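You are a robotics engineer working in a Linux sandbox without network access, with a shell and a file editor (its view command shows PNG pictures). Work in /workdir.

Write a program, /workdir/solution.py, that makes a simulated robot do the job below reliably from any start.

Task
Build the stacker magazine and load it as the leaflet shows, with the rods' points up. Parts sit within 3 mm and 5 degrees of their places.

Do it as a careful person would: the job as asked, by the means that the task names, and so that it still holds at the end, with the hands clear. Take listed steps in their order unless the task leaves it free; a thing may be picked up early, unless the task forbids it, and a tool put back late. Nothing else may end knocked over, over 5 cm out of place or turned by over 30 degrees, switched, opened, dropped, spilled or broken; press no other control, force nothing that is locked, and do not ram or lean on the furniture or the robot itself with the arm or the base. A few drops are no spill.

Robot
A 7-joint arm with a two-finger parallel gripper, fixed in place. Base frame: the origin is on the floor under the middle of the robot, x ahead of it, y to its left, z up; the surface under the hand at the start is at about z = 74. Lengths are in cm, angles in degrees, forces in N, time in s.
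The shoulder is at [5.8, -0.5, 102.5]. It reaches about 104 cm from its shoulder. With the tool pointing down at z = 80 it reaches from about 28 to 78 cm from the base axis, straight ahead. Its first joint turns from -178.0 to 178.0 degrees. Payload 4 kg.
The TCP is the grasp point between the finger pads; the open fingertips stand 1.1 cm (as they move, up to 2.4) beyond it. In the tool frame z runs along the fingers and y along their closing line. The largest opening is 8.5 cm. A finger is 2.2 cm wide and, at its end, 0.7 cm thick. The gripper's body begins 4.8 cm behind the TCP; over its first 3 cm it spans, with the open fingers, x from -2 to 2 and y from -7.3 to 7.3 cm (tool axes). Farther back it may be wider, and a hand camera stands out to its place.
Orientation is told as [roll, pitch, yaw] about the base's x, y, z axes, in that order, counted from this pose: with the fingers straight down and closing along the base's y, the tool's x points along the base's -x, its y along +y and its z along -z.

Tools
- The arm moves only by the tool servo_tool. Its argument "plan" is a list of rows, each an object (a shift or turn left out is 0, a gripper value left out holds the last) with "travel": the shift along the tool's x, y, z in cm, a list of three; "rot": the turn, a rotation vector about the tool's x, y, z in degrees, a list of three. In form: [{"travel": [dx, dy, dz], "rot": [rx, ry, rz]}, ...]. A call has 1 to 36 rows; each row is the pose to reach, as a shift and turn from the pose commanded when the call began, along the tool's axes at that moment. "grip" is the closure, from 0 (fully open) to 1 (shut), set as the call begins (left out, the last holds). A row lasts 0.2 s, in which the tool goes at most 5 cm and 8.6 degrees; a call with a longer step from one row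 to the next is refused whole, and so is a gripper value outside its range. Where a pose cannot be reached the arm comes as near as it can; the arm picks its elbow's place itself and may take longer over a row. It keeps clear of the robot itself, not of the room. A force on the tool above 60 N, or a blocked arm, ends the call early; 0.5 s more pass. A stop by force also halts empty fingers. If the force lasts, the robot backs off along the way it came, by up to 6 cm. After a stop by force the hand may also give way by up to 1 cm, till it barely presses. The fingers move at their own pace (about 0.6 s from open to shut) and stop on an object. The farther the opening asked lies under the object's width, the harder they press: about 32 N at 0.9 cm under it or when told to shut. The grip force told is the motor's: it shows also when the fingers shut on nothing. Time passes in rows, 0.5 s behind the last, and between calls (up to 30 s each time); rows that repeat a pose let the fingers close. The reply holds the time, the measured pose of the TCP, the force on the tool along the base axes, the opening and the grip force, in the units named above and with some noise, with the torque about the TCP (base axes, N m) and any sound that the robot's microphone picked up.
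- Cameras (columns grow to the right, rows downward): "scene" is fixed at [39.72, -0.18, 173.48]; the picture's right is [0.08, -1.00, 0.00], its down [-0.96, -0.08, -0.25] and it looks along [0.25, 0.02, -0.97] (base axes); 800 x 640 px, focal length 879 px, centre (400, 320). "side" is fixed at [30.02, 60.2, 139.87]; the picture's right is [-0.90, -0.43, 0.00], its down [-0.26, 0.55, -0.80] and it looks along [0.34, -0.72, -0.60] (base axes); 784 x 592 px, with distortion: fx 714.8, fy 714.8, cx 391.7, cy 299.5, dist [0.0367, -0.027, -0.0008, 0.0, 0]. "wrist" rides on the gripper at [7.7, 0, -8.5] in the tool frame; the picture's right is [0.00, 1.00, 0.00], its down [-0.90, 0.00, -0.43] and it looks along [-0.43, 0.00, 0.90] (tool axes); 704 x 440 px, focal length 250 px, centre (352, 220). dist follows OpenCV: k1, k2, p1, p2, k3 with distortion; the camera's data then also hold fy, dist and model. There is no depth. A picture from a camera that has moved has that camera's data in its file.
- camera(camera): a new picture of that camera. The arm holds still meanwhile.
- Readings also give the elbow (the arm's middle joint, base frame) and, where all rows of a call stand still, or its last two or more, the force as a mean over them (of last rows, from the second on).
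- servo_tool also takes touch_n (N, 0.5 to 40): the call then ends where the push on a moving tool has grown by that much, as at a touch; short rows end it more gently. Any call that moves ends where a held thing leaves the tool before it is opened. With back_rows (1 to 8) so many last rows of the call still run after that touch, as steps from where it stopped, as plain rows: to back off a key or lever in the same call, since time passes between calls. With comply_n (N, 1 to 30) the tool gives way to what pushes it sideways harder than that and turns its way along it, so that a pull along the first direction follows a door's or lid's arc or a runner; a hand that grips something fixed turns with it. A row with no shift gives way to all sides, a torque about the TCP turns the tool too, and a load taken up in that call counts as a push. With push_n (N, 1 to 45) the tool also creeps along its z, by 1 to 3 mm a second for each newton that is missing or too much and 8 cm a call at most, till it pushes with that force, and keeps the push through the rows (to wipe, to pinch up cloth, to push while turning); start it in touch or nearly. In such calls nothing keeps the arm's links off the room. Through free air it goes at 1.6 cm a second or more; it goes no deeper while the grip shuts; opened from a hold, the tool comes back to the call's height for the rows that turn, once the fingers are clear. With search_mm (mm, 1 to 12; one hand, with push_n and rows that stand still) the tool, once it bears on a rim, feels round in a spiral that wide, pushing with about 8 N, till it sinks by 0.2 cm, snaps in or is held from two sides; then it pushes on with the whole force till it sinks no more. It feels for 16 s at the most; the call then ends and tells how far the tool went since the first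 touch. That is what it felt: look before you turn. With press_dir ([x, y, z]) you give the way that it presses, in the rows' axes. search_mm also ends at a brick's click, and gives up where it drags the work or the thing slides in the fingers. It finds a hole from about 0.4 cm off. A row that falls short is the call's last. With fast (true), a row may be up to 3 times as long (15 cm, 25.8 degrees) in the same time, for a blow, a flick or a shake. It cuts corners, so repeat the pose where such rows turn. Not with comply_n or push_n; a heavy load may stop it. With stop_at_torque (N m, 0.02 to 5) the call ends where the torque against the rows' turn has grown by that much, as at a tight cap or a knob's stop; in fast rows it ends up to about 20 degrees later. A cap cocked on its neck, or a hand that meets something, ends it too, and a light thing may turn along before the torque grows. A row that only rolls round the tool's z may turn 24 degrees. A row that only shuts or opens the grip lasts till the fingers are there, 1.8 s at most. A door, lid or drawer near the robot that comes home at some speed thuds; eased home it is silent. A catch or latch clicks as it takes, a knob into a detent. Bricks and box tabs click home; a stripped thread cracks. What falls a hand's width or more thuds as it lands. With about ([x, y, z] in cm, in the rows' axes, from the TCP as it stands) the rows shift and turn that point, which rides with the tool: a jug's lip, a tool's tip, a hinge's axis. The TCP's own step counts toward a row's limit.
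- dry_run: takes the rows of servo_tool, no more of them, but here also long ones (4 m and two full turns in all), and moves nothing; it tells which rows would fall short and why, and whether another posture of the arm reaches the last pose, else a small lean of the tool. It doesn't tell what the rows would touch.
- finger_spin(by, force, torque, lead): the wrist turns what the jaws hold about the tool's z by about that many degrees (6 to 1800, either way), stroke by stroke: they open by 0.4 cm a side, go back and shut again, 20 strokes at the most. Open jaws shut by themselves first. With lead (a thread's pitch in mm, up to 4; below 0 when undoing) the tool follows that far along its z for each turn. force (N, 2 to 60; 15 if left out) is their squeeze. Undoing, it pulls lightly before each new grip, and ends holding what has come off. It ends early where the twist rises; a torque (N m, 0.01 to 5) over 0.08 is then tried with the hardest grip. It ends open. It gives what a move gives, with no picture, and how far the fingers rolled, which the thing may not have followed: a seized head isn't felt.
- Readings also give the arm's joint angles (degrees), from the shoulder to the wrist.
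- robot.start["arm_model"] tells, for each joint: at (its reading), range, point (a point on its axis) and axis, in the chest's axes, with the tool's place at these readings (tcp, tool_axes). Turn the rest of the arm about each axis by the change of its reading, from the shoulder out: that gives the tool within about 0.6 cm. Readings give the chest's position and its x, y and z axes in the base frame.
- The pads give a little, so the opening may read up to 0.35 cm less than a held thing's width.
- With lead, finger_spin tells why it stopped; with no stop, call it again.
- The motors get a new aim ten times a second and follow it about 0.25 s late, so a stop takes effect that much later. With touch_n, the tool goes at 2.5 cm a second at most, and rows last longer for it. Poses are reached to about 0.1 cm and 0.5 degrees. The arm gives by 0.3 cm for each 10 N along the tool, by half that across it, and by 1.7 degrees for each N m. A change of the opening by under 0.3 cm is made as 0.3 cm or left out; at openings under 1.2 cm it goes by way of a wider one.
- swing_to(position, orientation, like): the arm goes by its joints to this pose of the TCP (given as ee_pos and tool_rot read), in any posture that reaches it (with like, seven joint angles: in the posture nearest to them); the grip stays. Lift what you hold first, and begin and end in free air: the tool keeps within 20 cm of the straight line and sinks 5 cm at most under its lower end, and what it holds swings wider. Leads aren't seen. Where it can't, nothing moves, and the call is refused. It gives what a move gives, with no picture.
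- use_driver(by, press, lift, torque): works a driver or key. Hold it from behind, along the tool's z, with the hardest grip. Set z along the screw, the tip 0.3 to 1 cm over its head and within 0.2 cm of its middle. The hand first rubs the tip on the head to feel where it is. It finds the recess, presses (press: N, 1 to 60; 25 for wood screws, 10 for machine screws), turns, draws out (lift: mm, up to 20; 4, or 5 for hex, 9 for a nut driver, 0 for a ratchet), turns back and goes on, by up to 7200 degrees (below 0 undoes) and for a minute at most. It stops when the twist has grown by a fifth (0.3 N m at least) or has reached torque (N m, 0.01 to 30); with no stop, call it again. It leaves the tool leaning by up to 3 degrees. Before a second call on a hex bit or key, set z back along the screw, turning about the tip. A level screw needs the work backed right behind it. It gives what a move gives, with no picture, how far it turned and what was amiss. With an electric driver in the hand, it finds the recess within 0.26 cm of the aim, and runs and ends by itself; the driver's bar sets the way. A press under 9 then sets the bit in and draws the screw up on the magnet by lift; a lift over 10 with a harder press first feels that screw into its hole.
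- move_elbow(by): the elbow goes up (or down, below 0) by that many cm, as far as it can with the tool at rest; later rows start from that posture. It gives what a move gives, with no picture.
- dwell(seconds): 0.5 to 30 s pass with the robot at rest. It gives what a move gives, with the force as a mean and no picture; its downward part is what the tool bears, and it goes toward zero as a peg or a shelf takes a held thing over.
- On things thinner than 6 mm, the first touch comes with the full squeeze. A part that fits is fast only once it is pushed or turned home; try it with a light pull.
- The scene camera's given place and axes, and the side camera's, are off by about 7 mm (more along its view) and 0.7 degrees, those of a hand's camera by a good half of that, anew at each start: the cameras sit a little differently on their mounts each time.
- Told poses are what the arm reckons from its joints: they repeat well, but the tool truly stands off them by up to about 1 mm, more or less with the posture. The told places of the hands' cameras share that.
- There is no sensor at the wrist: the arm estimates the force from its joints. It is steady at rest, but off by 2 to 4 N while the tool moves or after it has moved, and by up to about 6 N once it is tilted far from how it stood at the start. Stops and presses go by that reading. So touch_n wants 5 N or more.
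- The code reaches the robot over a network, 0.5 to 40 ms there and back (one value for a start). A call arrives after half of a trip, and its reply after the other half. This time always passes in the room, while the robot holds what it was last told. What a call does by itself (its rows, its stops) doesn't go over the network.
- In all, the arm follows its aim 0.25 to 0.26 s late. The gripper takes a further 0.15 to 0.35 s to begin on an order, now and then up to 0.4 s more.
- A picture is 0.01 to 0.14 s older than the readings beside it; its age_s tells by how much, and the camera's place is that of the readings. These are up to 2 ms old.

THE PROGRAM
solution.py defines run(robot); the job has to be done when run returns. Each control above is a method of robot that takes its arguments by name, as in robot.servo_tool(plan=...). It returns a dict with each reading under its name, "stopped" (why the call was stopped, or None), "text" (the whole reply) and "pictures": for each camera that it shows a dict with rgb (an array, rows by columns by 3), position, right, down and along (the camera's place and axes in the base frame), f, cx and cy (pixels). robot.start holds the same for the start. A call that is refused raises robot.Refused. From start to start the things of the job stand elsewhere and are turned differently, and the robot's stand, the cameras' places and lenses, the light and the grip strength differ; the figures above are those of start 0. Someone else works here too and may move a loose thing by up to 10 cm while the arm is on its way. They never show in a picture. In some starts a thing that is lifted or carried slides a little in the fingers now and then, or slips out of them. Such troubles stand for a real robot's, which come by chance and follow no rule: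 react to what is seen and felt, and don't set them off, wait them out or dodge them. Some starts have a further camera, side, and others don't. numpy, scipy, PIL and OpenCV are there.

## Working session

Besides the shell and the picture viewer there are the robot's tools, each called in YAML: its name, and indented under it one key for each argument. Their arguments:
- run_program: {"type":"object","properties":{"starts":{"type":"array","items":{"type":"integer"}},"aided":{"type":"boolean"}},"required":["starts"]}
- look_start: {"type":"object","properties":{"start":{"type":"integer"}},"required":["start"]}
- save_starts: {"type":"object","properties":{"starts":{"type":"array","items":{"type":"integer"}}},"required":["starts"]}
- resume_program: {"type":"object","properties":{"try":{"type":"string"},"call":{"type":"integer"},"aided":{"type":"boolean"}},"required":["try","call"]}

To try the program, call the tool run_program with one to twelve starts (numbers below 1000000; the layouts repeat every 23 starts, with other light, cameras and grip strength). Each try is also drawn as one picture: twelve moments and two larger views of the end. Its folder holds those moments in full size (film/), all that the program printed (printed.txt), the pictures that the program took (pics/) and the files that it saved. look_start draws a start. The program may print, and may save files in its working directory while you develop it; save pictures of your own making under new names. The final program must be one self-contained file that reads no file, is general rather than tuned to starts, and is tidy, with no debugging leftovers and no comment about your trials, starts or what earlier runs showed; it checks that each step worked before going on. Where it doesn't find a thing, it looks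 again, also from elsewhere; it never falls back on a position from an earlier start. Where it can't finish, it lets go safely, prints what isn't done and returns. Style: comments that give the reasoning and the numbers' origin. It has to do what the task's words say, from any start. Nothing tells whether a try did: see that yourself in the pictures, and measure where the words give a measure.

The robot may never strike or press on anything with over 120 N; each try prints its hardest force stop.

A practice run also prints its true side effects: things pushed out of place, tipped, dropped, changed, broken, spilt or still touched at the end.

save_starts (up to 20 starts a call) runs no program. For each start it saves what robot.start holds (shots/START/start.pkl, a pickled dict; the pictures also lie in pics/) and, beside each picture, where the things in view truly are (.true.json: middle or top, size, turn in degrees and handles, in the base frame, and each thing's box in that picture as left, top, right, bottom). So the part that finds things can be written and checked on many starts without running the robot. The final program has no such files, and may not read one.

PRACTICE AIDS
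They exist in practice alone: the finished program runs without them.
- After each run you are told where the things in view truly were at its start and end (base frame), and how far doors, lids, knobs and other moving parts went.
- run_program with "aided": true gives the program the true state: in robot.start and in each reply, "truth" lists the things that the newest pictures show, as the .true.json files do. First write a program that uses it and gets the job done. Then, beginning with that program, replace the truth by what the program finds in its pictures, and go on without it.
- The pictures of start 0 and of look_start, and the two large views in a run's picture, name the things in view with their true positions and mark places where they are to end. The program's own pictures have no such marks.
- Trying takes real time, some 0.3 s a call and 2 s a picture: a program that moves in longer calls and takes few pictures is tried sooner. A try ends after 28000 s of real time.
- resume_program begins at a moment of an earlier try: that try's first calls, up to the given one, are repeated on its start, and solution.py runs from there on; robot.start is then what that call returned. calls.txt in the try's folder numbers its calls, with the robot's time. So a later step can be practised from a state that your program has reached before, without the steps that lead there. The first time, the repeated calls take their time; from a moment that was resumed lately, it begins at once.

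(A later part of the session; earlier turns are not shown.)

```bash
cd /workdir; cat runs/030_start1024/calls.txt; cat runs/030_start1024/printed.txt; ls runs/030_start1024; cat src/c_arm.py
```

```text
1 2.6 s servo_tool
2 3.7 s servo_tool
Stopped: the arm was stopped on its way. Not fitted: rod, rod, rod, rod, rod, rod, lift plate, slug, slug, spacer disc, spacer disc, slug, slug.
calls.txt
film
film.png
pics
printed.txt
solution.py

# --------------------------------------------------------------------------------------------
# Moving
# --------------------------------------------------------------------------------------------

class Mishap(Exception):
    """A step went wrong in a way that a fresh look and another try may mend."""


class Unfinished(Exception):
    """The job can't go on."""


CLEAR_Z = 84.5      # 1.1 cm over the points of the seated rods, the tallest things on the table


def lifted(hand, held=None):
    """The hand raised until it, and the thing that it holds, pass over the rods."""
    points = corners(hand_blocks(0.0 if held is None else held.shape.width) + [CAMERA_BLOCK])
    if held is not None:
        # It should pass even if it slides down to the last centimetre of the fingers.
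        slide = max(0.0, fingertip(held.shape.width) - held.pose[2, 3] - 1.1)
        points = np.r_[points, carry(held.pose, held.shape.hull() - slide * UP)]
    return raised(hand, max(0.0, CLEAR_Z - carry(hand, points)[:, 2].min()))


class Arm:
    """Takes the hand to poses in the base frame, and keeps track of what it holds."""

    def __init__(self, robot):
        self.robot = robot
        self.held = None        # a Thing in the hand's frame
        self.is_shut = False
        self.read(robot.start)
        self.aim = self.pose    # the commanded pose, from which a call's rows count
        picture = robot.start["pictures"]["wrist"]
        camera = frame(picture["position"])
        camera[:3, :3] = np.transpose([picture[axis] for axis in ("right", "down", "along")])
        self.mount = inv(self.pose) @ camera

    def read(self, reply):
        turn = Rotation.from_euler("xyz", reply["tool_rot"], degrees=True)
        self.pose = frame(reply["ee_pos"], turn.as_rotvec(degrees=True)) @ np.diag([-1, 1, -1, 1])
        self.opening = reply["gripper_width"]
        self.last_joint = reply["joint angles"][-1]

    def look(self):
        picture = self.robot.camera(camera="wrist")["pictures"]["wrist"]
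        return View(picture, self.pose, self.opening, self.mount)

    def servo(self, poses, **options):
        """Runs one call through these poses. Tells whether it was stopped early."""
        steps = [inv(self.aim) @ pose for pose in poses]
        reply = self.robot.servo_tool(plan=[{"travel": place_of(step).tolist(), "rot": turn_of(step).tolist()}
                                            for step in steps], **options)
        self.read(reply)
        stopped = bool(reply["stopped"]) or norm(place_of(self.pose) - place_of(poses[-1])) > 1.0
        self.aim = self.pose if stopped else poses[-1]
        if self.held and self.opening < self.held.shape.width - 0.6:
            name, self.held = self.held.shape.name, None
            raise Mishap(f"the {name} slipped out of the fingers")
        return stopped

    def path(self, goal, step):
        """Poses from the aim to the goal, in rows of at most step cm and 8 degrees.

        The hand turns the way that keeps the last joint in range. The wrist, not the TCP, goes
        straight over the table, so that all poses between two reachable ones are reachable too.
        """
        start = self.aim
        twist = self.last_joint + wrapped(twist_of(start) - self.last_joint)
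        turn = twist_of(goal) + bearing_of(goal) - twist - bearing_of(start)
        lean = turn_of(inv(frame(turn=turn * UP) @ start) @ goal)

        def pose_at(share):
            pose = frame(turn=share * turn * UP) @ start @ frame(turn=share * lean)
            pose[:3, 3] += (1 - share) * wrist_of(start) + share * wrist_of(goal) - wrist_of(pose)
            return at_height(pose, (1 - share) * start[2, 3] + share * goal[2, 3])

        for rows in count(1):
            poses = [pose_at(share) for share in np.linspace(0, 1, rows + 1)]
            if rows * 8 >= abs(turn) + norm(lean) and all(
                    norm(place_of(a) - place_of(b)) <= step for a, b in zip(poses, poses[1:])):
                return poses[1:]

    def follow(self, goal, step, rest=0, **options):
        """Goes to the goal and rests there for so many rows, unless it is stopped. Tells whether it was."""
        poses = self.path(goal, step) + [goal] * rest
        # A call has 36 rows at most, and its turn has to stay under half a circle.
        per_call = 36 if abs(twist_of(goal) - self.last_joint) < 60 else 20
        return any(self.servo(poses[first:first + per_call], **options)
                   for first in range(0, len(poses), per_call))

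    def move(self, goal, step=4.5):
        """Goes through free air. A picture may be 0.14 s old, so the arm is given time to settle."""
        if self.follow(goal, step, rest=2):
            raise Mishap("the arm was stopped on its way")
        # After a stop the commanded pose is known only roughly. Readings in free air scatter
        # round it by up to 1 mm and 0.4 degrees; each of them draws the estimate a little closer,
        # and at least that close.
        error = inv(self.aim) @ self.pose
        self.aim = self.aim @ frame(*(miss - np.clip(0.75 * miss, -scatter, scatter)
                                      for miss, scatter in ((place_of(error), 0.1), (turn_of(error), 0.4))))

    def lower(self, goal, step=0.5, touch=8.0):
        """Goes down to the goal or to a touch. Tells how far above the goal the hand ended."""
        if self.follow(goal, step, touch_n=touch):
            self.aim = at_height(goal, self.pose[2, 3])
        return self.pose[2, 3] - goal[2, 3]

    def rise(self, step=3.0):
        goal = lifted(self.aim, self.held)
        if goal[2, 3] > self.aim[2, 3] + 0.3:
            self.move(goal, step)

    def travel(self, goal):
        """Goes up clear of everything, and over to the goal or the place above it."""
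        self.rise()
        goal = lifted(goal, self.held)
        poses = self.path(goal, 4.5)
        halfway = poses[len(poses) // 2]
        if lifted(halfway, self.held)[2, 3] > halfway[2, 3] + 0.5:     # a turn swings something down
            self.move(lifted(halfway, self.held))
        self.move(goal)

    def open_to(self, opening):
        self.held, self.is_shut = None, opening == 0
        self.servo([self.aim], grip=1 - opening / FULL_OPENING)
```

```bash
cd /workdir; cat src/f_job.py
```

```text
# --------------------------------------------------------------------------------------------
# The job
# --------------------------------------------------------------------------------------------

# Three ways to see the whole table in four pictures from 35 cm: the hand's x, first y and heading.
SURVEYS = ((58, -30, -90), (55, -36, 90), (48, -22, -90))
# Views of the base from all sides tell the camera's mount from the base's place:
# shift from the base's middle, heading and pitch.
CALIBRATION = (((-1, 3), -90, 0), ((-11, 3), -90, 0), ((1, 0), 0, 20), ((-10, 0), 0, -15), ((-2, -3), 90, 0))
# A hole's chamfer takes a rod from 1 mm off, so these shifts cover 3 mm all round.
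PROBES = [(0, 0)] + [(radius * np.cos(angle), radius * np.sin(angle)) for radius, places in ((0.14, 6), (0.28, 12))
                     for angle in np.linspace(0, 2 * np.pi, places, endpoint=False)]
ATTEMPTS = 10


def steps():
    """The leaflet's steps: each part with its place in the base's frame."""
    for x, y in sorted(BASE_HOLES, key=lambda hole: -hole[1]):
        yield Thing(ROD, frame((x, y, ROD.height - BASE_HOLE_DEPTH)))
    top = PLATE.height
    yield Thing(PLATE, frame((0, 0, top)))
    for shape in (SLUG, DISC, SLUG):
        top += shape.height
        for x in POCKETS:
            yield Thing(shape, frame((x, 0, top)))


class Job:
    def __init__(self, robot):
        self.arm = Arm(robot)
        self.bench = Bench()
        self.surveys = cycle(SURVEYS)
        self.taken_at = None        # the hand's pose at the last grip

    # ---- looking round

    def look_round(self):
        """Four views of the table, each time from another side."""
        x, first, heading = next(self.surveys)
        views = []
        for y in sorted(first + 22 * np.arange(4), reverse=bool(self.arm.pose[1, 3] > 3)):
            self.arm.travel(hand_at((x, y, 100), heading))
            views.append(self.arm.look())
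        return views

    def get_bearings(self):
        """Finds the base, calibrates the camera on it, and then finds the rest."""
        arm, bench = self.arm, self.bench
        for _ in SURVEYS:
            views = self.look_round()
            for guess in spot(BASE, views, TABLE_Z + BASE.height, TABLE_MIDDLE, TABLE_HALF):
                _, base, support = calibrate(arm.mount, guess, views)
                if support > 0.75:      # the leaflet's grey panels reach 0.6
                    close = []
                    for shift, heading, pitch in CALIBRATION:
                        arm.travel(within_reach(hand_at(place_of(base.pose) + (*shift, 11), heading, pitch)))
                        close.append(arm.look())
                    # The pictures alone leave the height open by 2 mm.
                    felt = self.feel_height(place_of(base.pose))
                    if abs(felt - base.pose[2, 3]) < 0.6:
                        base.pose = at_height(base.pose, felt)
                    arm.mount, bench.base, _ = calibrate(arm.mount, base, views + close, z_slack=0.0)
                    bench.z = bench.base.pose[2, 3] - BASE.height
                    bench.take_stock(views)
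                    return
        raise Unfinished("the base was not found")

    def feel_height(self, point):
        """Touches a top at about this point with the shut fingers, and tells how high it is."""
        arm = self.arm
        hand = hand_over(point) @ frame((0.6, 0, -fingertip(0.0)))      # a pitched hand touches with this corner
        arm.travel(raised(hand, 3.0))
        arm.open_to(0.0)
        if arm.lower(raised(hand, 0.7)) < 0.3:
            arm.lower(raised(hand, -0.8), step=0.15, touch=7.0)
        felt = carry(arm.pose, corners(hand_blocks(0.0)))[:, 2].min() + 0.07      # the tips give by that much
        arm.move(raised(hand, 3.0))
        return felt

    # ---- choosing poses

    def best_seat(self, held, place, obstacles):
        """The cost and the hand's pose that put a held thing into a place."""
        hands = [seat @ inv(held.pose) for seat in seats(held.shape, place)]
        # It does no harm if the hand is stopped 3 mm short.
        costs = [awkwardness(raised(hand, 0.3), held, HANDLING[held.shape].leave, obstacles, self.bench.z)
                 for hand in hands]
        return min(costs), hands[np.argmin(costs)]

    def best_grip(self, thing, place=None):
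        """The hand's pose in the thing's frame. If no grip allows to put it in its place, any that lifts it."""
        obstacles = self.bench.obstacles(but=thing)
        options = grip_options(thing, obstacles, self.bench.z)
        good = [grip for cost, grip in options[:40] if cost < options[0][0] + 1.5]
        for grip in good if place is not None else []:
            if self.best_seat(Thing(thing.shape, inv(grip)), place, obstacles)[0] < np.inf:
                return grip
        return options[0][1] if options else None

    # ---- taking

    def choose(self, shape):
        """The part to take next, if possible one that the fingers get round.

        What was dropped comes first, since it may be in the way. Then the nearest, so that the
        way to the farther ones gets clear.
        """
        bench = self.bench
        things = [thing for thing in bench.loose if thing.shape in looks(shape)]
        if shape is ROD:
            things += sorted(map(bench.rod_in, bench.slots), key=lambda rod: norm(place_of(rod.pose) - SHOULDER))
        else:
            things.sort(key=lambda thing: (thing.pose[2, 3] < max(bench.levels(shape)) + 0.5,
                                           norm(place_of(thing.pose) - SHOULDER)))
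        if not things:
            raise Mishap(f"no {shape.name} is in sight")
        return next((thing for thing in things if thing.shape in looks(ROD) or self.best_grip(thing) is not None),
                    things[0])

    def sight(self, thing, views):
        """Updates the pose of the thing that is to be taken, and tells by how far that changed it."""
        bench, before = self.bench, thing.pose
        if thing.shape is ROD:
            slot = inv(bench.rack.pose) @ thing.pose
            seen = bench.refresh(bench.rack, views)
            thing.pose = bench.rack.pose @ slot
        else:
            seen = bench.refresh(thing, views)
        if not seen:
            bench.ghosts.append(before)
            raise Mishap(f"the {thing.shape.name} is not where it was")
        hull = thing.shape.hull()
        return norm(carry(thing.pose, hull) - carry(before, hull), axis=1).max()

    def reach_for(self, thing, place):
        """Brings the open fingers round a part, looking at it again on the way."""
        arm, shape = self.arm, thing.shape
        for _ in range(4):
            grip = self.best_grip(thing, place)
            arm.travel(hand_over(place_of(thing.pose)) if grip is None else thing.pose @ grip)
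            views = [arm.look()]
            if self.sight(thing, views) > 0.8:
                continue
            if grip is None:
                if shape is not ROD and self.best_grip(thing) is None:
                    self.nudge(thing)
                continue
            if shape is ROD:        # the hand is only just above its point already
                break
            if arm.lower(raised(thing.pose @ grip, HANDLING[shape].depths[0] + 1.8)) > 0.5:
                raise Mishap("something is in the hand's way")
            views.append(arm.look())
            if self.sight(thing, views[1:]) < 0.8 and self.sight(thing, views) < 0.8:
                break
        else:
            raise Mishap(f"the {shape.name} is not seen well or can't be reached")
        hand = thing.pose @ grip
        arm.move(at_height(hand, arm.aim[2, 3]))
        if arm.lower(hand) > 0.3:
            raise Mishap(f"the fingers don't get round the {shape.name}")

    def nudge(self, thing):
        """Drags a part with the fingertips, just as far as there is room to grip it."""
        arm, bench = self.arm, self.bench
        obstacles = bench.obstacles(but=thing)
        for shifts in drags(thing.shape):
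            stages = [Thing(thing.shape, thing.pose @ shift) for shift in shifts]
            overlaps = [overlap(stage, obstacles) for stage in stages]
            if (overlaps[-1] or max(overlaps) > 1.5 * overlaps[0]
                    or not bench.over_table(stages[-1]).all()
                    or not grip_options(stages[-1], obstacles, bench.z)):
                continue
            for press in presses(thing.shape):
                if all(awkwardness(stage.pose @ press, None, 0.0, obstacles, bench.z) < np.inf for stage in stages):
                    arm.travel(thing.pose @ press)
                    arm.open_to(0.0)
                    arm.lower(raised(thing.pose @ press, 1.0))
                    arm.lower(raised(thing.pose @ press, -0.5), step=0.15, touch=6.0)
                    # The pads grip far better than the table: 6 N are enough for the heaviest part.
                    arm.follow(at_height(stages[-1].pose @ press, arm.aim[2, 3]), 0.4, push_n=6.0)
                    arm.aim, thing.pose = arm.pose, stages[-1].pose
                    arm.rise()
                    arm.open_to(HANDLING[thing.shape].take)
                    return

    def examine(self, rod):
        """Finds a dropped rod from both its sides, and where a lying one's point is from straight above."""
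        arm, bench = self.arm, self.bench
        obstacles = bench.obstacles(but=rod)
        for _ in range(3):
            before, views = rod.pose, []
            for aside in (-6, 6, 0):
                eye = carry(before, (0, aside, 0))
                lookout = lifted(hand_over(carry(frame(eye, outwards(eye) * UP), (-arm.mount[0, 3], 0, 3.6))))
                if clearance(lookout, arm.opening, obstacles) > 0.5:
                    arm.travel(lookout)
                    views.append(arm.look())
            if views and rod.shape is STANDING_ROD:
                # So near, its point mirrors the hand and is dull. But its edge shows, on half its rim or more.
                point, support = fit(rod, views, (1, 1, 0.1, 0, 0, 0))
                if support < 0.45:
                    break
                rod.shape, rod.pose = ROD, point.pose
                return
            found = bench.search(rod.shape, views, place_of(before), 10, dropped=True) if views else []
            if not found:
                break
            nearest = min(found, key=lambda new: apart(new.pose, before))
            rod.pose = recognise([settled(nearest, obstacles, bench.z), nearest], views)[0].pose
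            if apart(rod.pose, before) < 2.5:
                blunt = bluntness(rod, views[-1])
                rod.pose = rod.pose @ frame(turn=180 * UP * (blunt < 0))
                if abs(blunt) > 0.08 and bench.lies_free(rod) and self.can_stand_up(rod.pose, obstacles):
                    rod.shape = LAID_OUT_ROD
                return
        bench.ghosts.append(rod.pose)
        raise Mishap("the dropped rod is not seen well")

    def can_stand_up(self, pose, obstacles):
        return bool(grip_options(Thing(LAID_OUT_ROD, pose), obstacles, self.bench.z))

    def reach_for_dropped(self, rod):
        """Brings the open fingers round a dropped rod; if it lies anyhow, down to what it lies on."""
        arm = self.arm
        self.examine(rod)
        if rod.shape is FALLEN_ROD and (self.best_grip(rod) is None or overlap(rod, self.bench.obstacles(but=rod))):
            self.nudge(rod)
            self.examine(rod)
        grip = self.best_grip(rod)
        if grip is None:
            raise Mishap("there is no room for the fingers round the dropped rod")
        hand = rod.pose @ grip
        arm.travel(raised(hand, HANDLING[rod.shape].depths[0] + 1.3))
        arm.lower(raised(hand, 1.5))
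        if rod.shape is not FALLEN_ROD:
            arm.lower(hand, step=0.25)
        elif arm.lower(raised(hand, -0.6), step=0.15, touch=6.0) > 0.05:
            arm.move(raised(arm.aim, 0.15))
        rod.pose = arm.aim @ inv(grip)

    def take(self, part):
        """Grips a part of this kind, checks its width in the fingers, and lifts it."""
        arm, bench = self.arm, self.bench
        thing = self.choose(part.shape)
        arm.rise()
        arm.open_to(HANDLING[thing.shape].take)
        if thing.shape in looks(ROD):
            self.reach_for_dropped(thing)
        else:
            self.reach_for(thing, bench.in_place(part).pose)
        self.taken_at = arm.aim
        arm.open_to(0.0)
        bench.slots = [slot for slot in bench.slots if not np.allclose(bench.rod_in(slot).pose, thing.pose)]
        bench.loose = [other for other in bench.loose if other is not thing]
        if abs(arm.opening - thing.shape.width) > 0.4:      # the pads give by up to 0.35 cm
            bench.ghosts.append(thing.pose)
            raise Mishap(f"the fingers did not shut on the {thing.shape.name}")
        arm.held = Thing(thing.shape, inv(arm.pose) @ thing.pose)
        if thing.shape is LAID_OUT_ROD:
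            arm.held = Thing(ROD, inv(arm.aim) @ thing.pose @ ROD_IN_BAR)
        arm.held.pose[1, 3] = 0     # the pads have centred it
        arm.move(raised(arm.aim, 3.0), step=1.0)

    # ---- putting

    def check_hold(self, view):
        """Updates a flat part's pose in the hand, in case that it has slid. A rod is left to the touch."""
        held = self.arm.held
        if held.shape is not ROD:
            # Only the plate is long enough to swing; in one view, a disc's bevel would pass for a lean.
            found, support = recognise([Thing(held.shape, view.hand @ held.pose)], [view],
                                       lean=8 if held.shape is PLATE else 0)
            if support > SEEN:
                held.pose = inv(view.hand) @ found.pose

    def line_up(self, hand):
        """Looks at the held thing and at the base, from above the seat or as near as both show."""
        arm, bench = self.arm, self.bench
        # A slug or a disc hides the base's one end, so the other has to be in the picture.
        # The plate hides all that is under it.
        middle = place_of(bench.base.pose) + 3 * hand[:3, 0]
        shifts = [(-11, 0, 0), (-6, 0, 22), (-14, 8, 22)]
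        lookouts = [within_reach(lifted(placed(hand, middle + shift), arm.held)) for shift in shifts]
        if arm.held.shape is not PLATE:
            lookouts.insert(0, hand if arm.held.shape is ROD else placed(hand, middle))
        for lookout in lookouts:
            arm.travel(lookout)
            view = arm.look()
            self.check_hold(view)
            view.hide(carry(view.hand @ arm.held.pose, arm.held.shape.hull()))
            bench.hide_fitted(view, bench.base.pose[2, 3])
            if bench.refresh(bench.base, [view]):
                return
        raise Mishap("the base is not where it was")

    def put(self, part):
        """Puts the held thing into its place. Tells False if it had to be set aside instead."""
        arm, bench = self.arm, self.bench

        def seat():
            return self.best_seat(arm.held, bench.base.pose @ part.pose, bench.obstacles())

        for _ in range(3):
            cost, hand = (np.inf, None) if arm.held.shape is FALLEN_ROD else seat()
            if cost < np.inf:
                self.line_up(hand)
                cost, hand = seat()
            if cost == np.inf:
                self.set_aside()
                return False
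            arm.travel(hand)
            if self.insert(hand):
                arm.open_to(HANDLING[part.shape].leave)
                arm.rise()
                return True
        raise Mishap(f"the {part.shape.name} does not go in")

    def sink(self, hand):
        """Lowers the held thing until it bears on something, and tells by how much the hand is short of a pose."""
        goal = raised(hand, -0.2)
        # A touch on a chamfer or on a rod's point passes; so go on as long as the thing sinks.
        before, gap = np.inf, self.arm.lower(goal, step=0.25)
        while 0.55 < gap < before - 0.15:
            before, gap = gap, self.arm.lower(goal, step=0.2)
        return gap - 0.2

    def insert(self, hand, depth=BASE_HOLE_DEPTH):
        """Lowers the held thing to its seat, and tells whether it got there."""
        arm = self.arm
        gap = self.sink(hand)
        if arm.held.shape is not ROD:
            return gap < 0.35
        # A rod that misses its hole stops short by the hole's depth. If it stops elsewhere, it is
        # in, and has slid down in the fingers by that much.
        if not -0.7 < gap - depth < 0.4:
            return gap < HANDLING[ROD].depths[0]

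        def probe(shift, start):
            goal = frame((*shift, 0)) @ hand
            arm.move(at_height(arm.aim, hand[2, 3] + start))
            arm.move(raised(goal, start))
            return self.sink(goal)

        # It may still be either. So its foot feels for the top beside the hole, and then for the
        # place where it sinks in from there.
        top = probe((0.7, 0), gap + depth + 0.4)
        return any(probe(shift, top + 0.4) < top - 1.1 for shift in PROBES)

    def set_aside(self):
        """Puts the held thing down where it is easy to take: a rod in its block, the rest on the table.

        If there is no such place, it goes back to where it was taken.
        """
        arm, bench, held = self.arm, self.bench, self.arm.held
        obstacles = bench.obstacles()
        if held.shape is ROD:
            places = [bench.rod_in(slot).pose for slot in RACK_HOLES if slot not in bench.slots]
        else:
            places = sorted(bench.free_places(held.shape), key=lambda place: apart(place, arm.aim))
        for place in places:
            cost, hand = self.best_seat(held, place, obstacles)
            if cost < np.inf and (held.shape is not FALLEN_ROD or self.can_stand_up(hand @ held.pose, obstacles)):
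                break
        else:
            hand = self.taken_at
        arm.travel(hand)
        if held.shape is ROD:
            in_block = inv(bench.rack.pose) @ hand
            bench.refresh(bench.rack, [arm.look()])
            hand = bench.rack.pose @ in_block
            arm.travel(hand)
            self.insert(hand, RACK_HOLE_DEPTH)
            bench.slots += [slot for slot in RACK_HOLES if apart(bench.rod_in(slot).pose, hand @ held.pose) < 1]
        else:
            arm.lower(raised(hand, 1.0))
            arm.lower(raised(hand, -0.5), step=0.2, touch=6.0)
            bench.loose.append(Thing(held.shape, hand @ held.pose))
        arm.open_to(HANDLING[held.shape].leave)
        arm.rise()

    def is_seated(self, part):
        """Feels for a rod's point, which mirrors too much to be seen for sure; looks for the other parts."""
        arm, bench = self.arm, self.bench
        place = bench.in_place(part).pose
        if part.shape is ROD:
            return abs(self.feel_height(place_of(place)) - place[2, 3]) < 0.5
        for lookout in (arm.aim, *(hand_over(place_of(place) + 9 * UP, heading) for heading in (-90, 90))):
            arm.travel(lookout)
            view = arm.look()
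            bench.hide_fitted(view, place[2, 3])
            found, support = fit(Thing(part.shape, place), [view], (0.3, 0.3, 0.5, 0, 0, 0), 0.25)
            if support > 0.45 and norm(place_of(found.pose) - place_of(place)) < 0.5:
                return True
        return False

    # ---- the steps

    def add(self, part):
        """Fetches a part and fits it; after a mishap it looks round and tries again."""
        in_doubt = False
        for _ in range(ATTEMPTS):
            try:
                if in_doubt and self.recover(part):
                    return
                in_doubt = False
                self.take(part)
                if self.put(part):
                    if self.is_seated(part):
                        return
                    raise Mishap(f"the {part.shape.name} is not found in its place")
            except Mishap as mishap:
                print(f"{mishap}; looking again")
                in_doubt = True
        raise Unfinished(f"a {part.shape.name} could not be fitted")

    def recover(self, part):
        """Finds out where everything is. Tells whether the part has ended in its place after all."""
        bench = self.bench
        over_magazine = apart(self.arm.pose, bench.base.pose) < 12
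        self.let_go()
        bench.take_stock(self.look_round())
        if self.is_seated(part):
            return True
        if part.shape in (SLUG, DISC) and (over_magazine or bench.is_lost(part.shape)):
            for x in POCKETS:
                self.clear_pocket(x)
            bench.take_stock(self.look_round())
            if self.is_seated(part):
                return True
        for _ in SURVEYS[1:]:       # a lost part has to be found, as it may be in the way
            if bench.is_lost(part.shape):
                bench.take_stock(self.look_round())
        return False

    def clear_pocket(self, x):
        """Shuts the fingers just over a pocket's pile, and takes out whatever leans there."""
        arm, base = self.arm, self.bench.base.pose
        pile = max(part.pose[2, 3] for part in self.bench.fitted
                   if part.shape is not ROD and abs(part.pose[0, 3] - x) < 3)
        tips = max(pile + 0.2, ROD.height - BASE_HOLE_DEPTH - 3.8)      # only so much of them fits between the rods
        hand = min((base @ hand_at((x, 0, tips + fingertip(0.0)), heading) for heading in (0, 180)),
                   key=lambda hand: abs(twist_of(hand)))
        above = within_reach(at_height(hand, CLEAR_Z + 5.5))            # a leaning slug is up to 5.4 cm tall
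        arm.travel(above)
        arm.open_to(FULL_OPENING)
        arm.move(at_height(hand, base[2, 3] + pile + 7))
        arm.lower(hand)
        arm.open_to(0.0)
        arm.move(above, step=1.0)
        if arm.opening > 0.4:
            self.lay_flat()

    def lay_flat(self):
        """Puts a slug or a disc that is held anyhow on the table, and tips it over in case it stays on its edge."""
        arm, bench = self.arm, self.bench
        room = bench.free_places(replace(SLUG, length=14.0, width=14.0, height=0.0))
        spot = place_of(min(room, key=lambda place: apart(place, arm.aim), default=self.taken_at))
        hand = hand_at((*spot[:2], bench.z + fingertip(0.0)), outwards(spot))
        across = np.array((0, 1, 0) if arm.opening < 3 else (1, 0, 0))      # held by its faces, or by its rim
        arm.travel(at_height(hand, arm.aim[2, 3]))
        arm.lower(hand, step=0.3, touch=6.0)
        arm.open_to(min(arm.opening + 1.5, FULL_OPENING))
        start, end = (raised(hand, 3.7) @ frame(shift * across) for shift in (-4.0, 1.5))
        arm.travel(start)
        arm.open_to(0.0)
        arm.move(start)
        arm.move(end, step=0.5)

    def let_go(self):
        """Empties the hand without dropping anything."""
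        arm = self.arm
        if arm.held:
            with suppress(Mishap):      # it may slip out on the way
                self.set_aside()
        if arm.is_shut:
            arm.open_to(min(arm.opening + 1.5, FULL_OPENING))

    def withdraw(self):
        """Leaves the hand empty, open and well above everything."""
        self.let_go()
        self.arm.rise()
        self.arm.travel(within_reach(at_height(self.arm.aim, 100)))


def run(robot):
    job = Job(robot)
    to_do = list(steps())
    try:
        job.get_bearings()
        while to_do:
            job.add(to_do[0])
            job.bench.note_fitted(to_do.pop(0))
        print("The magazine is built and loaded.")
    except (Unfinished, Mishap, robot.Refused) as why:
        print(f"Stopped: {why}. Not fitted: {', '.join(part.shape.name for part in to_do)}.")
    with suppress(Mishap, robot.Refused):       # an arm that is stopped here stays where it is
        job.withdraw()
```

```bash
cd /workdir; cat src/a_geometry.py; cat src/z_dev.py
```

```text
"""Builds the stacker magazine and loads it, in the leaflet's order.

Six rods go into the base, points up; the lift plate goes down over them; then each of the two
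pockets between the rods gets a slug, a spacer disc and a second slug.

Everything is measured with the wrist camera, whose mount is first calibrated on the base. Each
part is looked at again just before it is gripped, the base just before the part is put in, and
the part's seat is checked by sight or touch after it is let go. After any mishap the whole table
is surveyed anew, and a dropped part is picked up from wherever it lies.

Lengths are in cm, angles in degrees, forces in N.
"""
from contextlib import suppress
from dataclasses import dataclass, replace
from itertools import count, cycle, product

import cv2
import numpy as np
from numpy.linalg import inv, norm
from scipy.ndimage import map_coordinates
from scipy.optimize import least_squares, minimize
from scipy.spatial import cKDTree
from scipy.spatial.transform import Rotation

# --------------------------------------------------------------------------------------------
# Frames (4 x 4 matrices)
# --------------------------------------------------------------------------------------------

UP = np.array([0.0, 0.0, 1.0])


def frame(position=(0, 0, 0), turn=(0, 0, 0)):
    """The frame at a position, turned by a rotation vector."""
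    pose = np.eye(4)
    pose[:3, :3] = Rotation.from_rotvec(turn, degrees=True).as_matrix()
    pose[:3, 3] = position
    return pose


def turn_of(pose):
    return Rotation.from_matrix(pose[:3, :3]).as_rotvec(degrees=True)


def place_of(pose):
    return pose[:3, 3].copy()


def heading_of(pose):
    """Where a frame's x axis points, seen from above."""
    return np.degrees(np.arctan2(pose[1, 0], pose[0, 0]))


def lean_of(pose):
    """The angle between a frame's z axis and the vertical."""
    return np.degrees(np.arccos(min(1.0, abs(pose[2, 2]))))


def raised(pose, by):
    return frame(by * UP) @ pose


def at_height(pose, z):
    return raised(pose, z - pose[2, 3])


def placed(pose, position):
    return frame(position - place_of(pose)) @ pose


def turned_like(pose, other):
    """The pose, or the same turned by half a circle, whichever is nearer to the other."""
    return pose if pose[:3, 0] @ other[:3, 0] >= 0 else pose @ frame(turn=180 * UP)


def carry(pose, points):
    return np.asarray(points, float) @ pose[:3, :3].T + pose[:3, 3]


def apart(a, b):
    """The level distance between two frames."""
    return norm(a[:2, 3] - b[:2, 3])


def wrapped(angle):
    return (angle + 180) % 360 - 180


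# --------------------------------------------------------------------------------------------
# The parts
# --------------------------------------------------------------------------------------------

@dataclass(frozen=True)
class Shape:
    """An upright block or cylinder. Its frame lies in the middle of its top, x along its length."""
    name: str
    colour: str
    length: float
    width: float
    height: float
    round: bool = False
    shiny: bool = False     # shiny sides mirror the table, so that only the top's rim shows

    def rim(self):
        """Points round the top's rim, and their outward normals."""
        if self.round:
            angle = np.arange(0, 2 * np.pi, np.pi / 24)
            normals = np.c_[np.cos(angle), np.sin(angle), 0 * angle]
            return normals * self.width / 2, normals
        points, normals = [], []
        a, b = self.length / 2, self.width / 2
        for side in (-1, 1):
            for x in np.linspace(0.4 - a, a - 0.4, 30):
                points.append((x, side * b, 0))
                normals.append((0, side, 0))
            for y in np.linspace(0.4 - b, b - 0.4, 16):
                points.append((side * a, y, 0))
                normals.append((side, 0, 0))
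        return np.array(points, float), np.array(normals, float)

    def top(self):
        """Points all over the top, 5 mm apart at most."""
        x, y = (np.linspace(-size / 2, size / 2, int(size / 0.5) + 2) for size in (self.length, self.width))
        points = np.array(list(product(x, y, [0.0])))
        return points[norm(points, axis=1) <= self.width / 2] if self.round else points

    def outside(self, x, y):
        """How far these points lie outside its plan; below 0 inside."""
        if self.round:
            return np.hypot(x, y) - self.width / 2
        return np.maximum(abs(x) - self.length / 2, abs(y) - self.width / 2)

    def hull(self):
        """Points round the top and round the underside."""
        points = self.rim()[0]
        if not self.round:
            points = corners([((-self.length / 2, self.length / 2), (-self.width / 2, self.width / 2), (0.0,))])
        return np.r_[points, points - self.height * UP]


@dataclass(eq=False)
class Thing:
    shape: Shape
    pose: np.ndarray


# Sizes as measured on the parts.
BASE = Shape("base", "steel", 22.0, 9.6, 2.6, shiny=True)
RACK = Shape("rod block", "blue", 13.2, 8.8, 3.0)
PLATE = Shape("lift plate", "black", 20.0, 5.7, 0.8)
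SLUG = Shape("slug", "steel", 5.0, 5.0, 2.0, round=True, shiny=True)
DISC = Shape("spacer disc", "orange", 5.0, 5.0, 0.8, round=True)
ROD = Shape("rod", "steel", 1.2, 1.2, 8.6, round=True, shiny=True)
# A lying rod counts as a bar, x towards its foot. It is "laid out" if it lies free and its point is known.
FALLEN_ROD = Shape("fallen rod", "gleam", ROD.height, ROD.width, ROD.width)
LAID_OUT_ROD = replace(FALLEN_ROD, name="laid-out rod")
ROD_IN_BAR = frame((-ROD.height / 2, 0, -ROD.width / 2), (0, -90, 0))
# A rod that has landed on its foot mirrors the table, and shows only by the flat of its point.
STANDING_ROD = replace(ROD, name="standing rod", colour="gleam", length=0.64, width=0.64)
LEAFLET = Shape("leaflet", "paper", 42.0, 4.0, 0.0)     # the strip along its foot

TABLE_Z = 74.0
REST_HEIGHT = 1.2           # the wooden rests under the discs and the plate
LEAFLET_SLOPE = 62.0
BASE_HOLES = [(x, y) for x in (-5.2, 0.0, 5.2) for y in (-1.8, 1.8)]
BASE_HOLE_RADIUS, BASE_HOLE_DEPTH, BASE_HOLE_CHAMFER = 0.63, 1.8, 0.07
RACK_HOLES = [(x, y) for x in (-4.6, 0.0, 4.6) for y in (-2.4, 2.4)]
RACK_HOLE_DEPTH = 2.4
POCKETS = (-2.6, 2.6)       # midway between the pairs of rods

# --------------------------------------------------------------------------------------------
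# The arm and the hand
# --------------------------------------------------------------------------------------------

SHOULDER = np.array([6.0, 0.0, 102.5])      # from the arm model, as is the next line
WRIST_TO_TCP = 30.95
REACH = 72.3                # shoulder to wrist with the elbow still bent by 20 degrees
NEAREST = 24.0              # and with the elbow folded as far as it goes, plus 2 cm
MOST_TWIST = 140.0          # the last joint turns by 175 degrees; the elbow's swing takes the rest
FULL_OPENING = 8.5
HAND_DOWN = np.diag([1.0, -1.0, -1.0, 1.0])
CAMERA_BLOCK = ((2.0, 10.0), (-3.0, 3.0), (-12.0, -7.3))
WRIST_BLOCK = ((-4.5, 4.5), (-4.5, 4.5), (-WRIST_TO_TCP, -9.0))


def hand_at(position, heading, pitch=0.0):
    """The hand pointing down with its camera towards heading; pitch swings the tips that way."""
    return frame(position, heading * UP) @ HAND_DOWN @ frame(turn=(0, pitch, 0))


def wrist_of(hand):
    """Where the wrist is for this pose of the hand, seen from the shoulder."""
    return carry(hand, (0, 0, -WRIST_TO_TCP)) - SHOULDER


def bearing_of(hand):
    x, y, _ = wrist_of(hand)
    return np.degrees(np.arctan2(y, x))


def twist_of(hand):
    """The hand's heading against the arm's bearing, which is about the last joint's angle."""
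    return wrapped(heading_of(hand) - bearing_of(hand))


def in_reach(hand):
    return NEAREST <= norm(wrist_of(hand)) <= REACH and abs(twist_of(hand)) <= MOST_TWIST


def within_reach(hand):
    """The pose, drawn in towards the shoulder as far as it has to be."""
    x, y, z = wrist_of(hand)
    excess = max(0.0, 1 - np.sqrt((REACH - 0.5) ** 2 - z ** 2) / np.hypot(x, y))
    return frame((-excess * x, -excess * y, 0)) @ hand


def outwards(point):
    return np.degrees(np.arctan2(point[1], point[0] - SHOULDER[0]))


def hand_over(point, heading=None):
    """The hand at a point, heading outwards unless told otherwise, and as upright as its reach allows."""
    hands = [hand_at(point, outwards(point) if heading is None else heading, pitch) for pitch in range(0, 50, 10)]
    return next((hand for hand in hands if in_reach(at_height(hand, max(point[2], 90)))), within_reach(hands[0]))


def fingertip(opening):
    """How far the tips stand beyond the TCP: they swing on 5.7 cm links, 1.1 cm when wide open."""
    return np.sqrt(5.715 ** 2 - (opening / 2 - 0.5) ** 2) - 3.21


def hand_blocks(opening):
    """The fingers, their links and the palm as blocks (x, y and z ranges in the tool's frame)."""
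    pad, tip = opening / 2, fingertip(opening)
    blocks = [((-2.0, 2.0), (-7.3, 7.3), (-9.0, -4.8))]
    for side in (-1, 1):
        for half_width, inner, outer, start, end in ((1.1, 0.0, 0.75, 0.0, 1.2),
                                                     (1.1, 0.0, 1.45, 1.2, 3.9),
                                                     (1.9, 0.1, 3.1, 3.9, 7.5)):
            blocks.append(((-half_width, half_width), (side * (pad + inner), side * (pad + outer)),
                           (tip - end, tip - start)))
    return blocks


def corners(blocks):
    return np.array([corner for block in blocks for corner in product(*block)])

# ---- development wrapper
import pickle, time, traceback
np.set_printoptions(suppress=True, precision=2, linewidth=170)
class Rec:
    def __init__(s, robot):
        s.r = robot; s.start = robot.start; s.Refused = robot.Refused; s.t = 0; s.truth = []
        s.log = [("start", {}, s.strip(robot.start))]
    def strip(s, rep):
        d = {k: v for k, v in rep.items() if k != "pictures"}
        d["pictures"] = {c: {k: v for k, v in p.items() if k != "rgb"} for c, p in (rep.get("pictures") or {}).items()}
        return d
    def __getattr__(s, n):
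        def f(**kw):
            rep = getattr(s.r, n)(**kw); s.log.append((n, kw, s.strip(rep))); s.t = rep.get("t", s.t)
            if rep.get("truth") is not None and n == "camera": s.truth = rep["truth"]
            if rep.get("stopped") and "as much as was asked" not in rep["stopped"]: say("STOP", rep["stopped"][:170])
            return rep
        return f
REC = None
import builtins
OUT = open("log.txt", "w")
def say(*a): builtins.print(f"[{len(REC.log)-1:3d} {REC.t:4.0f}]" if REC else "", *a, file=OUT, flush=True)
def print(*a): builtins.print(f"[{len(REC.log)-1}]", *a); say("PRINT", *a)
def show(x):
    if isinstance(x, Thing): return f"{x.shape.name}@{show(x.pose)}"
    if isinstance(x, np.ndarray) and x.shape == (4, 4): return f"{place_of(x)}h{heading_of(x):.0f}l{lean_of(x):.1f}"
    if isinstance(x, (tuple, list)): return "(" + ", ".join(map(show, x)) + ")"
    if isinstance(x, (float, np.floating)): return f"{x:.2f}"
    if isinstance(x, (View, Job, Arm, Bench)): return "."
    if isinstance(x, Shape): return x.name
    if isinstance(x, np.ndarray) and x.size > 9: return "."
    return str(x)
def trace(owner, name, post=None, args=True):
    old = getattr(owner, name, None) if owner else globals().get(name)
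    if old is None: return
    def new(*a, **k):
        r = old(*a, **k)
        say(name, " ".join(s for s in map(show, a) if s.strip("(., )")) if args else "", "->", show(r), post(*a) if post else "")
        return r
    setattr(owner, name, new) if owner else globals().__setitem__(name, new)
_rec = recognise
def recognise(g, v, *a, **k):
    r = _rec(g, v, *a, **k); global LAST; LAST = r[1]; return r
def true_near(name, p):
    c = [t for t in REC.truth if t["name"].endswith(name.split()[-1])]
    if not c: return ""
    t = min(c, key=lambda t: norm(np.array(t["centre"]) - p))
    return f"TRUE {t['centre']} y{t['yaw']} t{t['tilt']}"
def held_truth(job, *a):
    h = job.arm.held; p = job.arm.pose @ h.pose @ frame((0, 0, -h.shape.height / 2))
    return f"held {show(h.pose)} mid {place_of(p)} " + true_near(h.shape.name, place_of(p))
DROPS = {}; LAST_STEP = 99
_servo = Arm.servo
def servo(arm, poses, **o):
    """Practice only: lets a carried part go, to rehearse the recovery."""
    h = arm.held
    if h and not o and DROPS.get(h.shape.name) and len(poses) > 3:
        todo = DROPS[h.shape.name]
        is_lift = apart(poses[-1], arm.aim) < 1 and poses[-1][2, 3] > arm.aim[2, 3] + 3.5
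        is_carry = apart(poses[-1], arm.aim) > 5 and len(poses) > 4
        if (is_lift if todo[0] == 2 else is_carry) and todo.pop(0):
            n = int(RNG.uniform(0.2, 1.0) * (len(poses) - 2))
            if n: _servo(arm, poses[:n])
            say("INJ", h.shape.name, place_of(arm.aim))
            arm.held = None; _servo(arm, poses[n:], grip=1 - (h.shape.width + 1) / 8.5); arm.held = h
            return _servo(arm, poses[-1:], grip=1)
    return _servo(arm, poses, **o)
Arm.servo = servo
_steps = steps
def steps(): return list(_steps())[:LAST_STEP]
def plan_drops(rng): return {}
trace(None, "calibrate", args=False)
trace(Job, "feel_height")
trace(Job, "get_bearings", lambda j: np.save("mount.npy", j.arm.mount))
trace(Bench, "take_stock", lambda b, v: str(len(b.slots)) + " slots " + str([b.missing(s) for s in STOCK]) + show([t for t in b.loose if t.shape is FALLEN_ROD or t.pose[2, 3] > 76.3]), args=False)
trace(Bench, "refresh", lambda b, t, v: f"sup {LAST:.2f} " + true_near(t.shape.name, place_of(t.pose)))
trace(Job, "choose", args=False)
trace(None, "bluntness", args=False)
trace(Job, "examine", lambda j, r: true_near("rod", place_of(r.pose)))
trace(Job, "take", lambda j, p: f"w{j.arm.opening}", args=False)
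trace(Job, "check_hold", held_truth)
trace(Job, "is_seated")
trace(Job, "clear_pocket", lambda j, x: f"w{j.arm.opening}"); trace(Job, "set_aside"); trace(Job, "nudge")
trace(Job, "insert", lambda j, h: show(j.arm.pose))
_run = run
def run(robot):
    global REC, RNG, DROPS
    RNG = np.random.default_rng(int(np.asarray(robot.start["pictures"]["wrist"]["rgb"], int).sum())); DROPS = plan_drops(RNG)
    REC = Rec(robot); t0 = time.process_time()
    try: _run(REC)
    except Exception: print(traceback.format_exc())
    finally:
        pickle.dump(REC.log, open("calls.pkl", "wb")); say("cpu", time.process_time() - t0)
```

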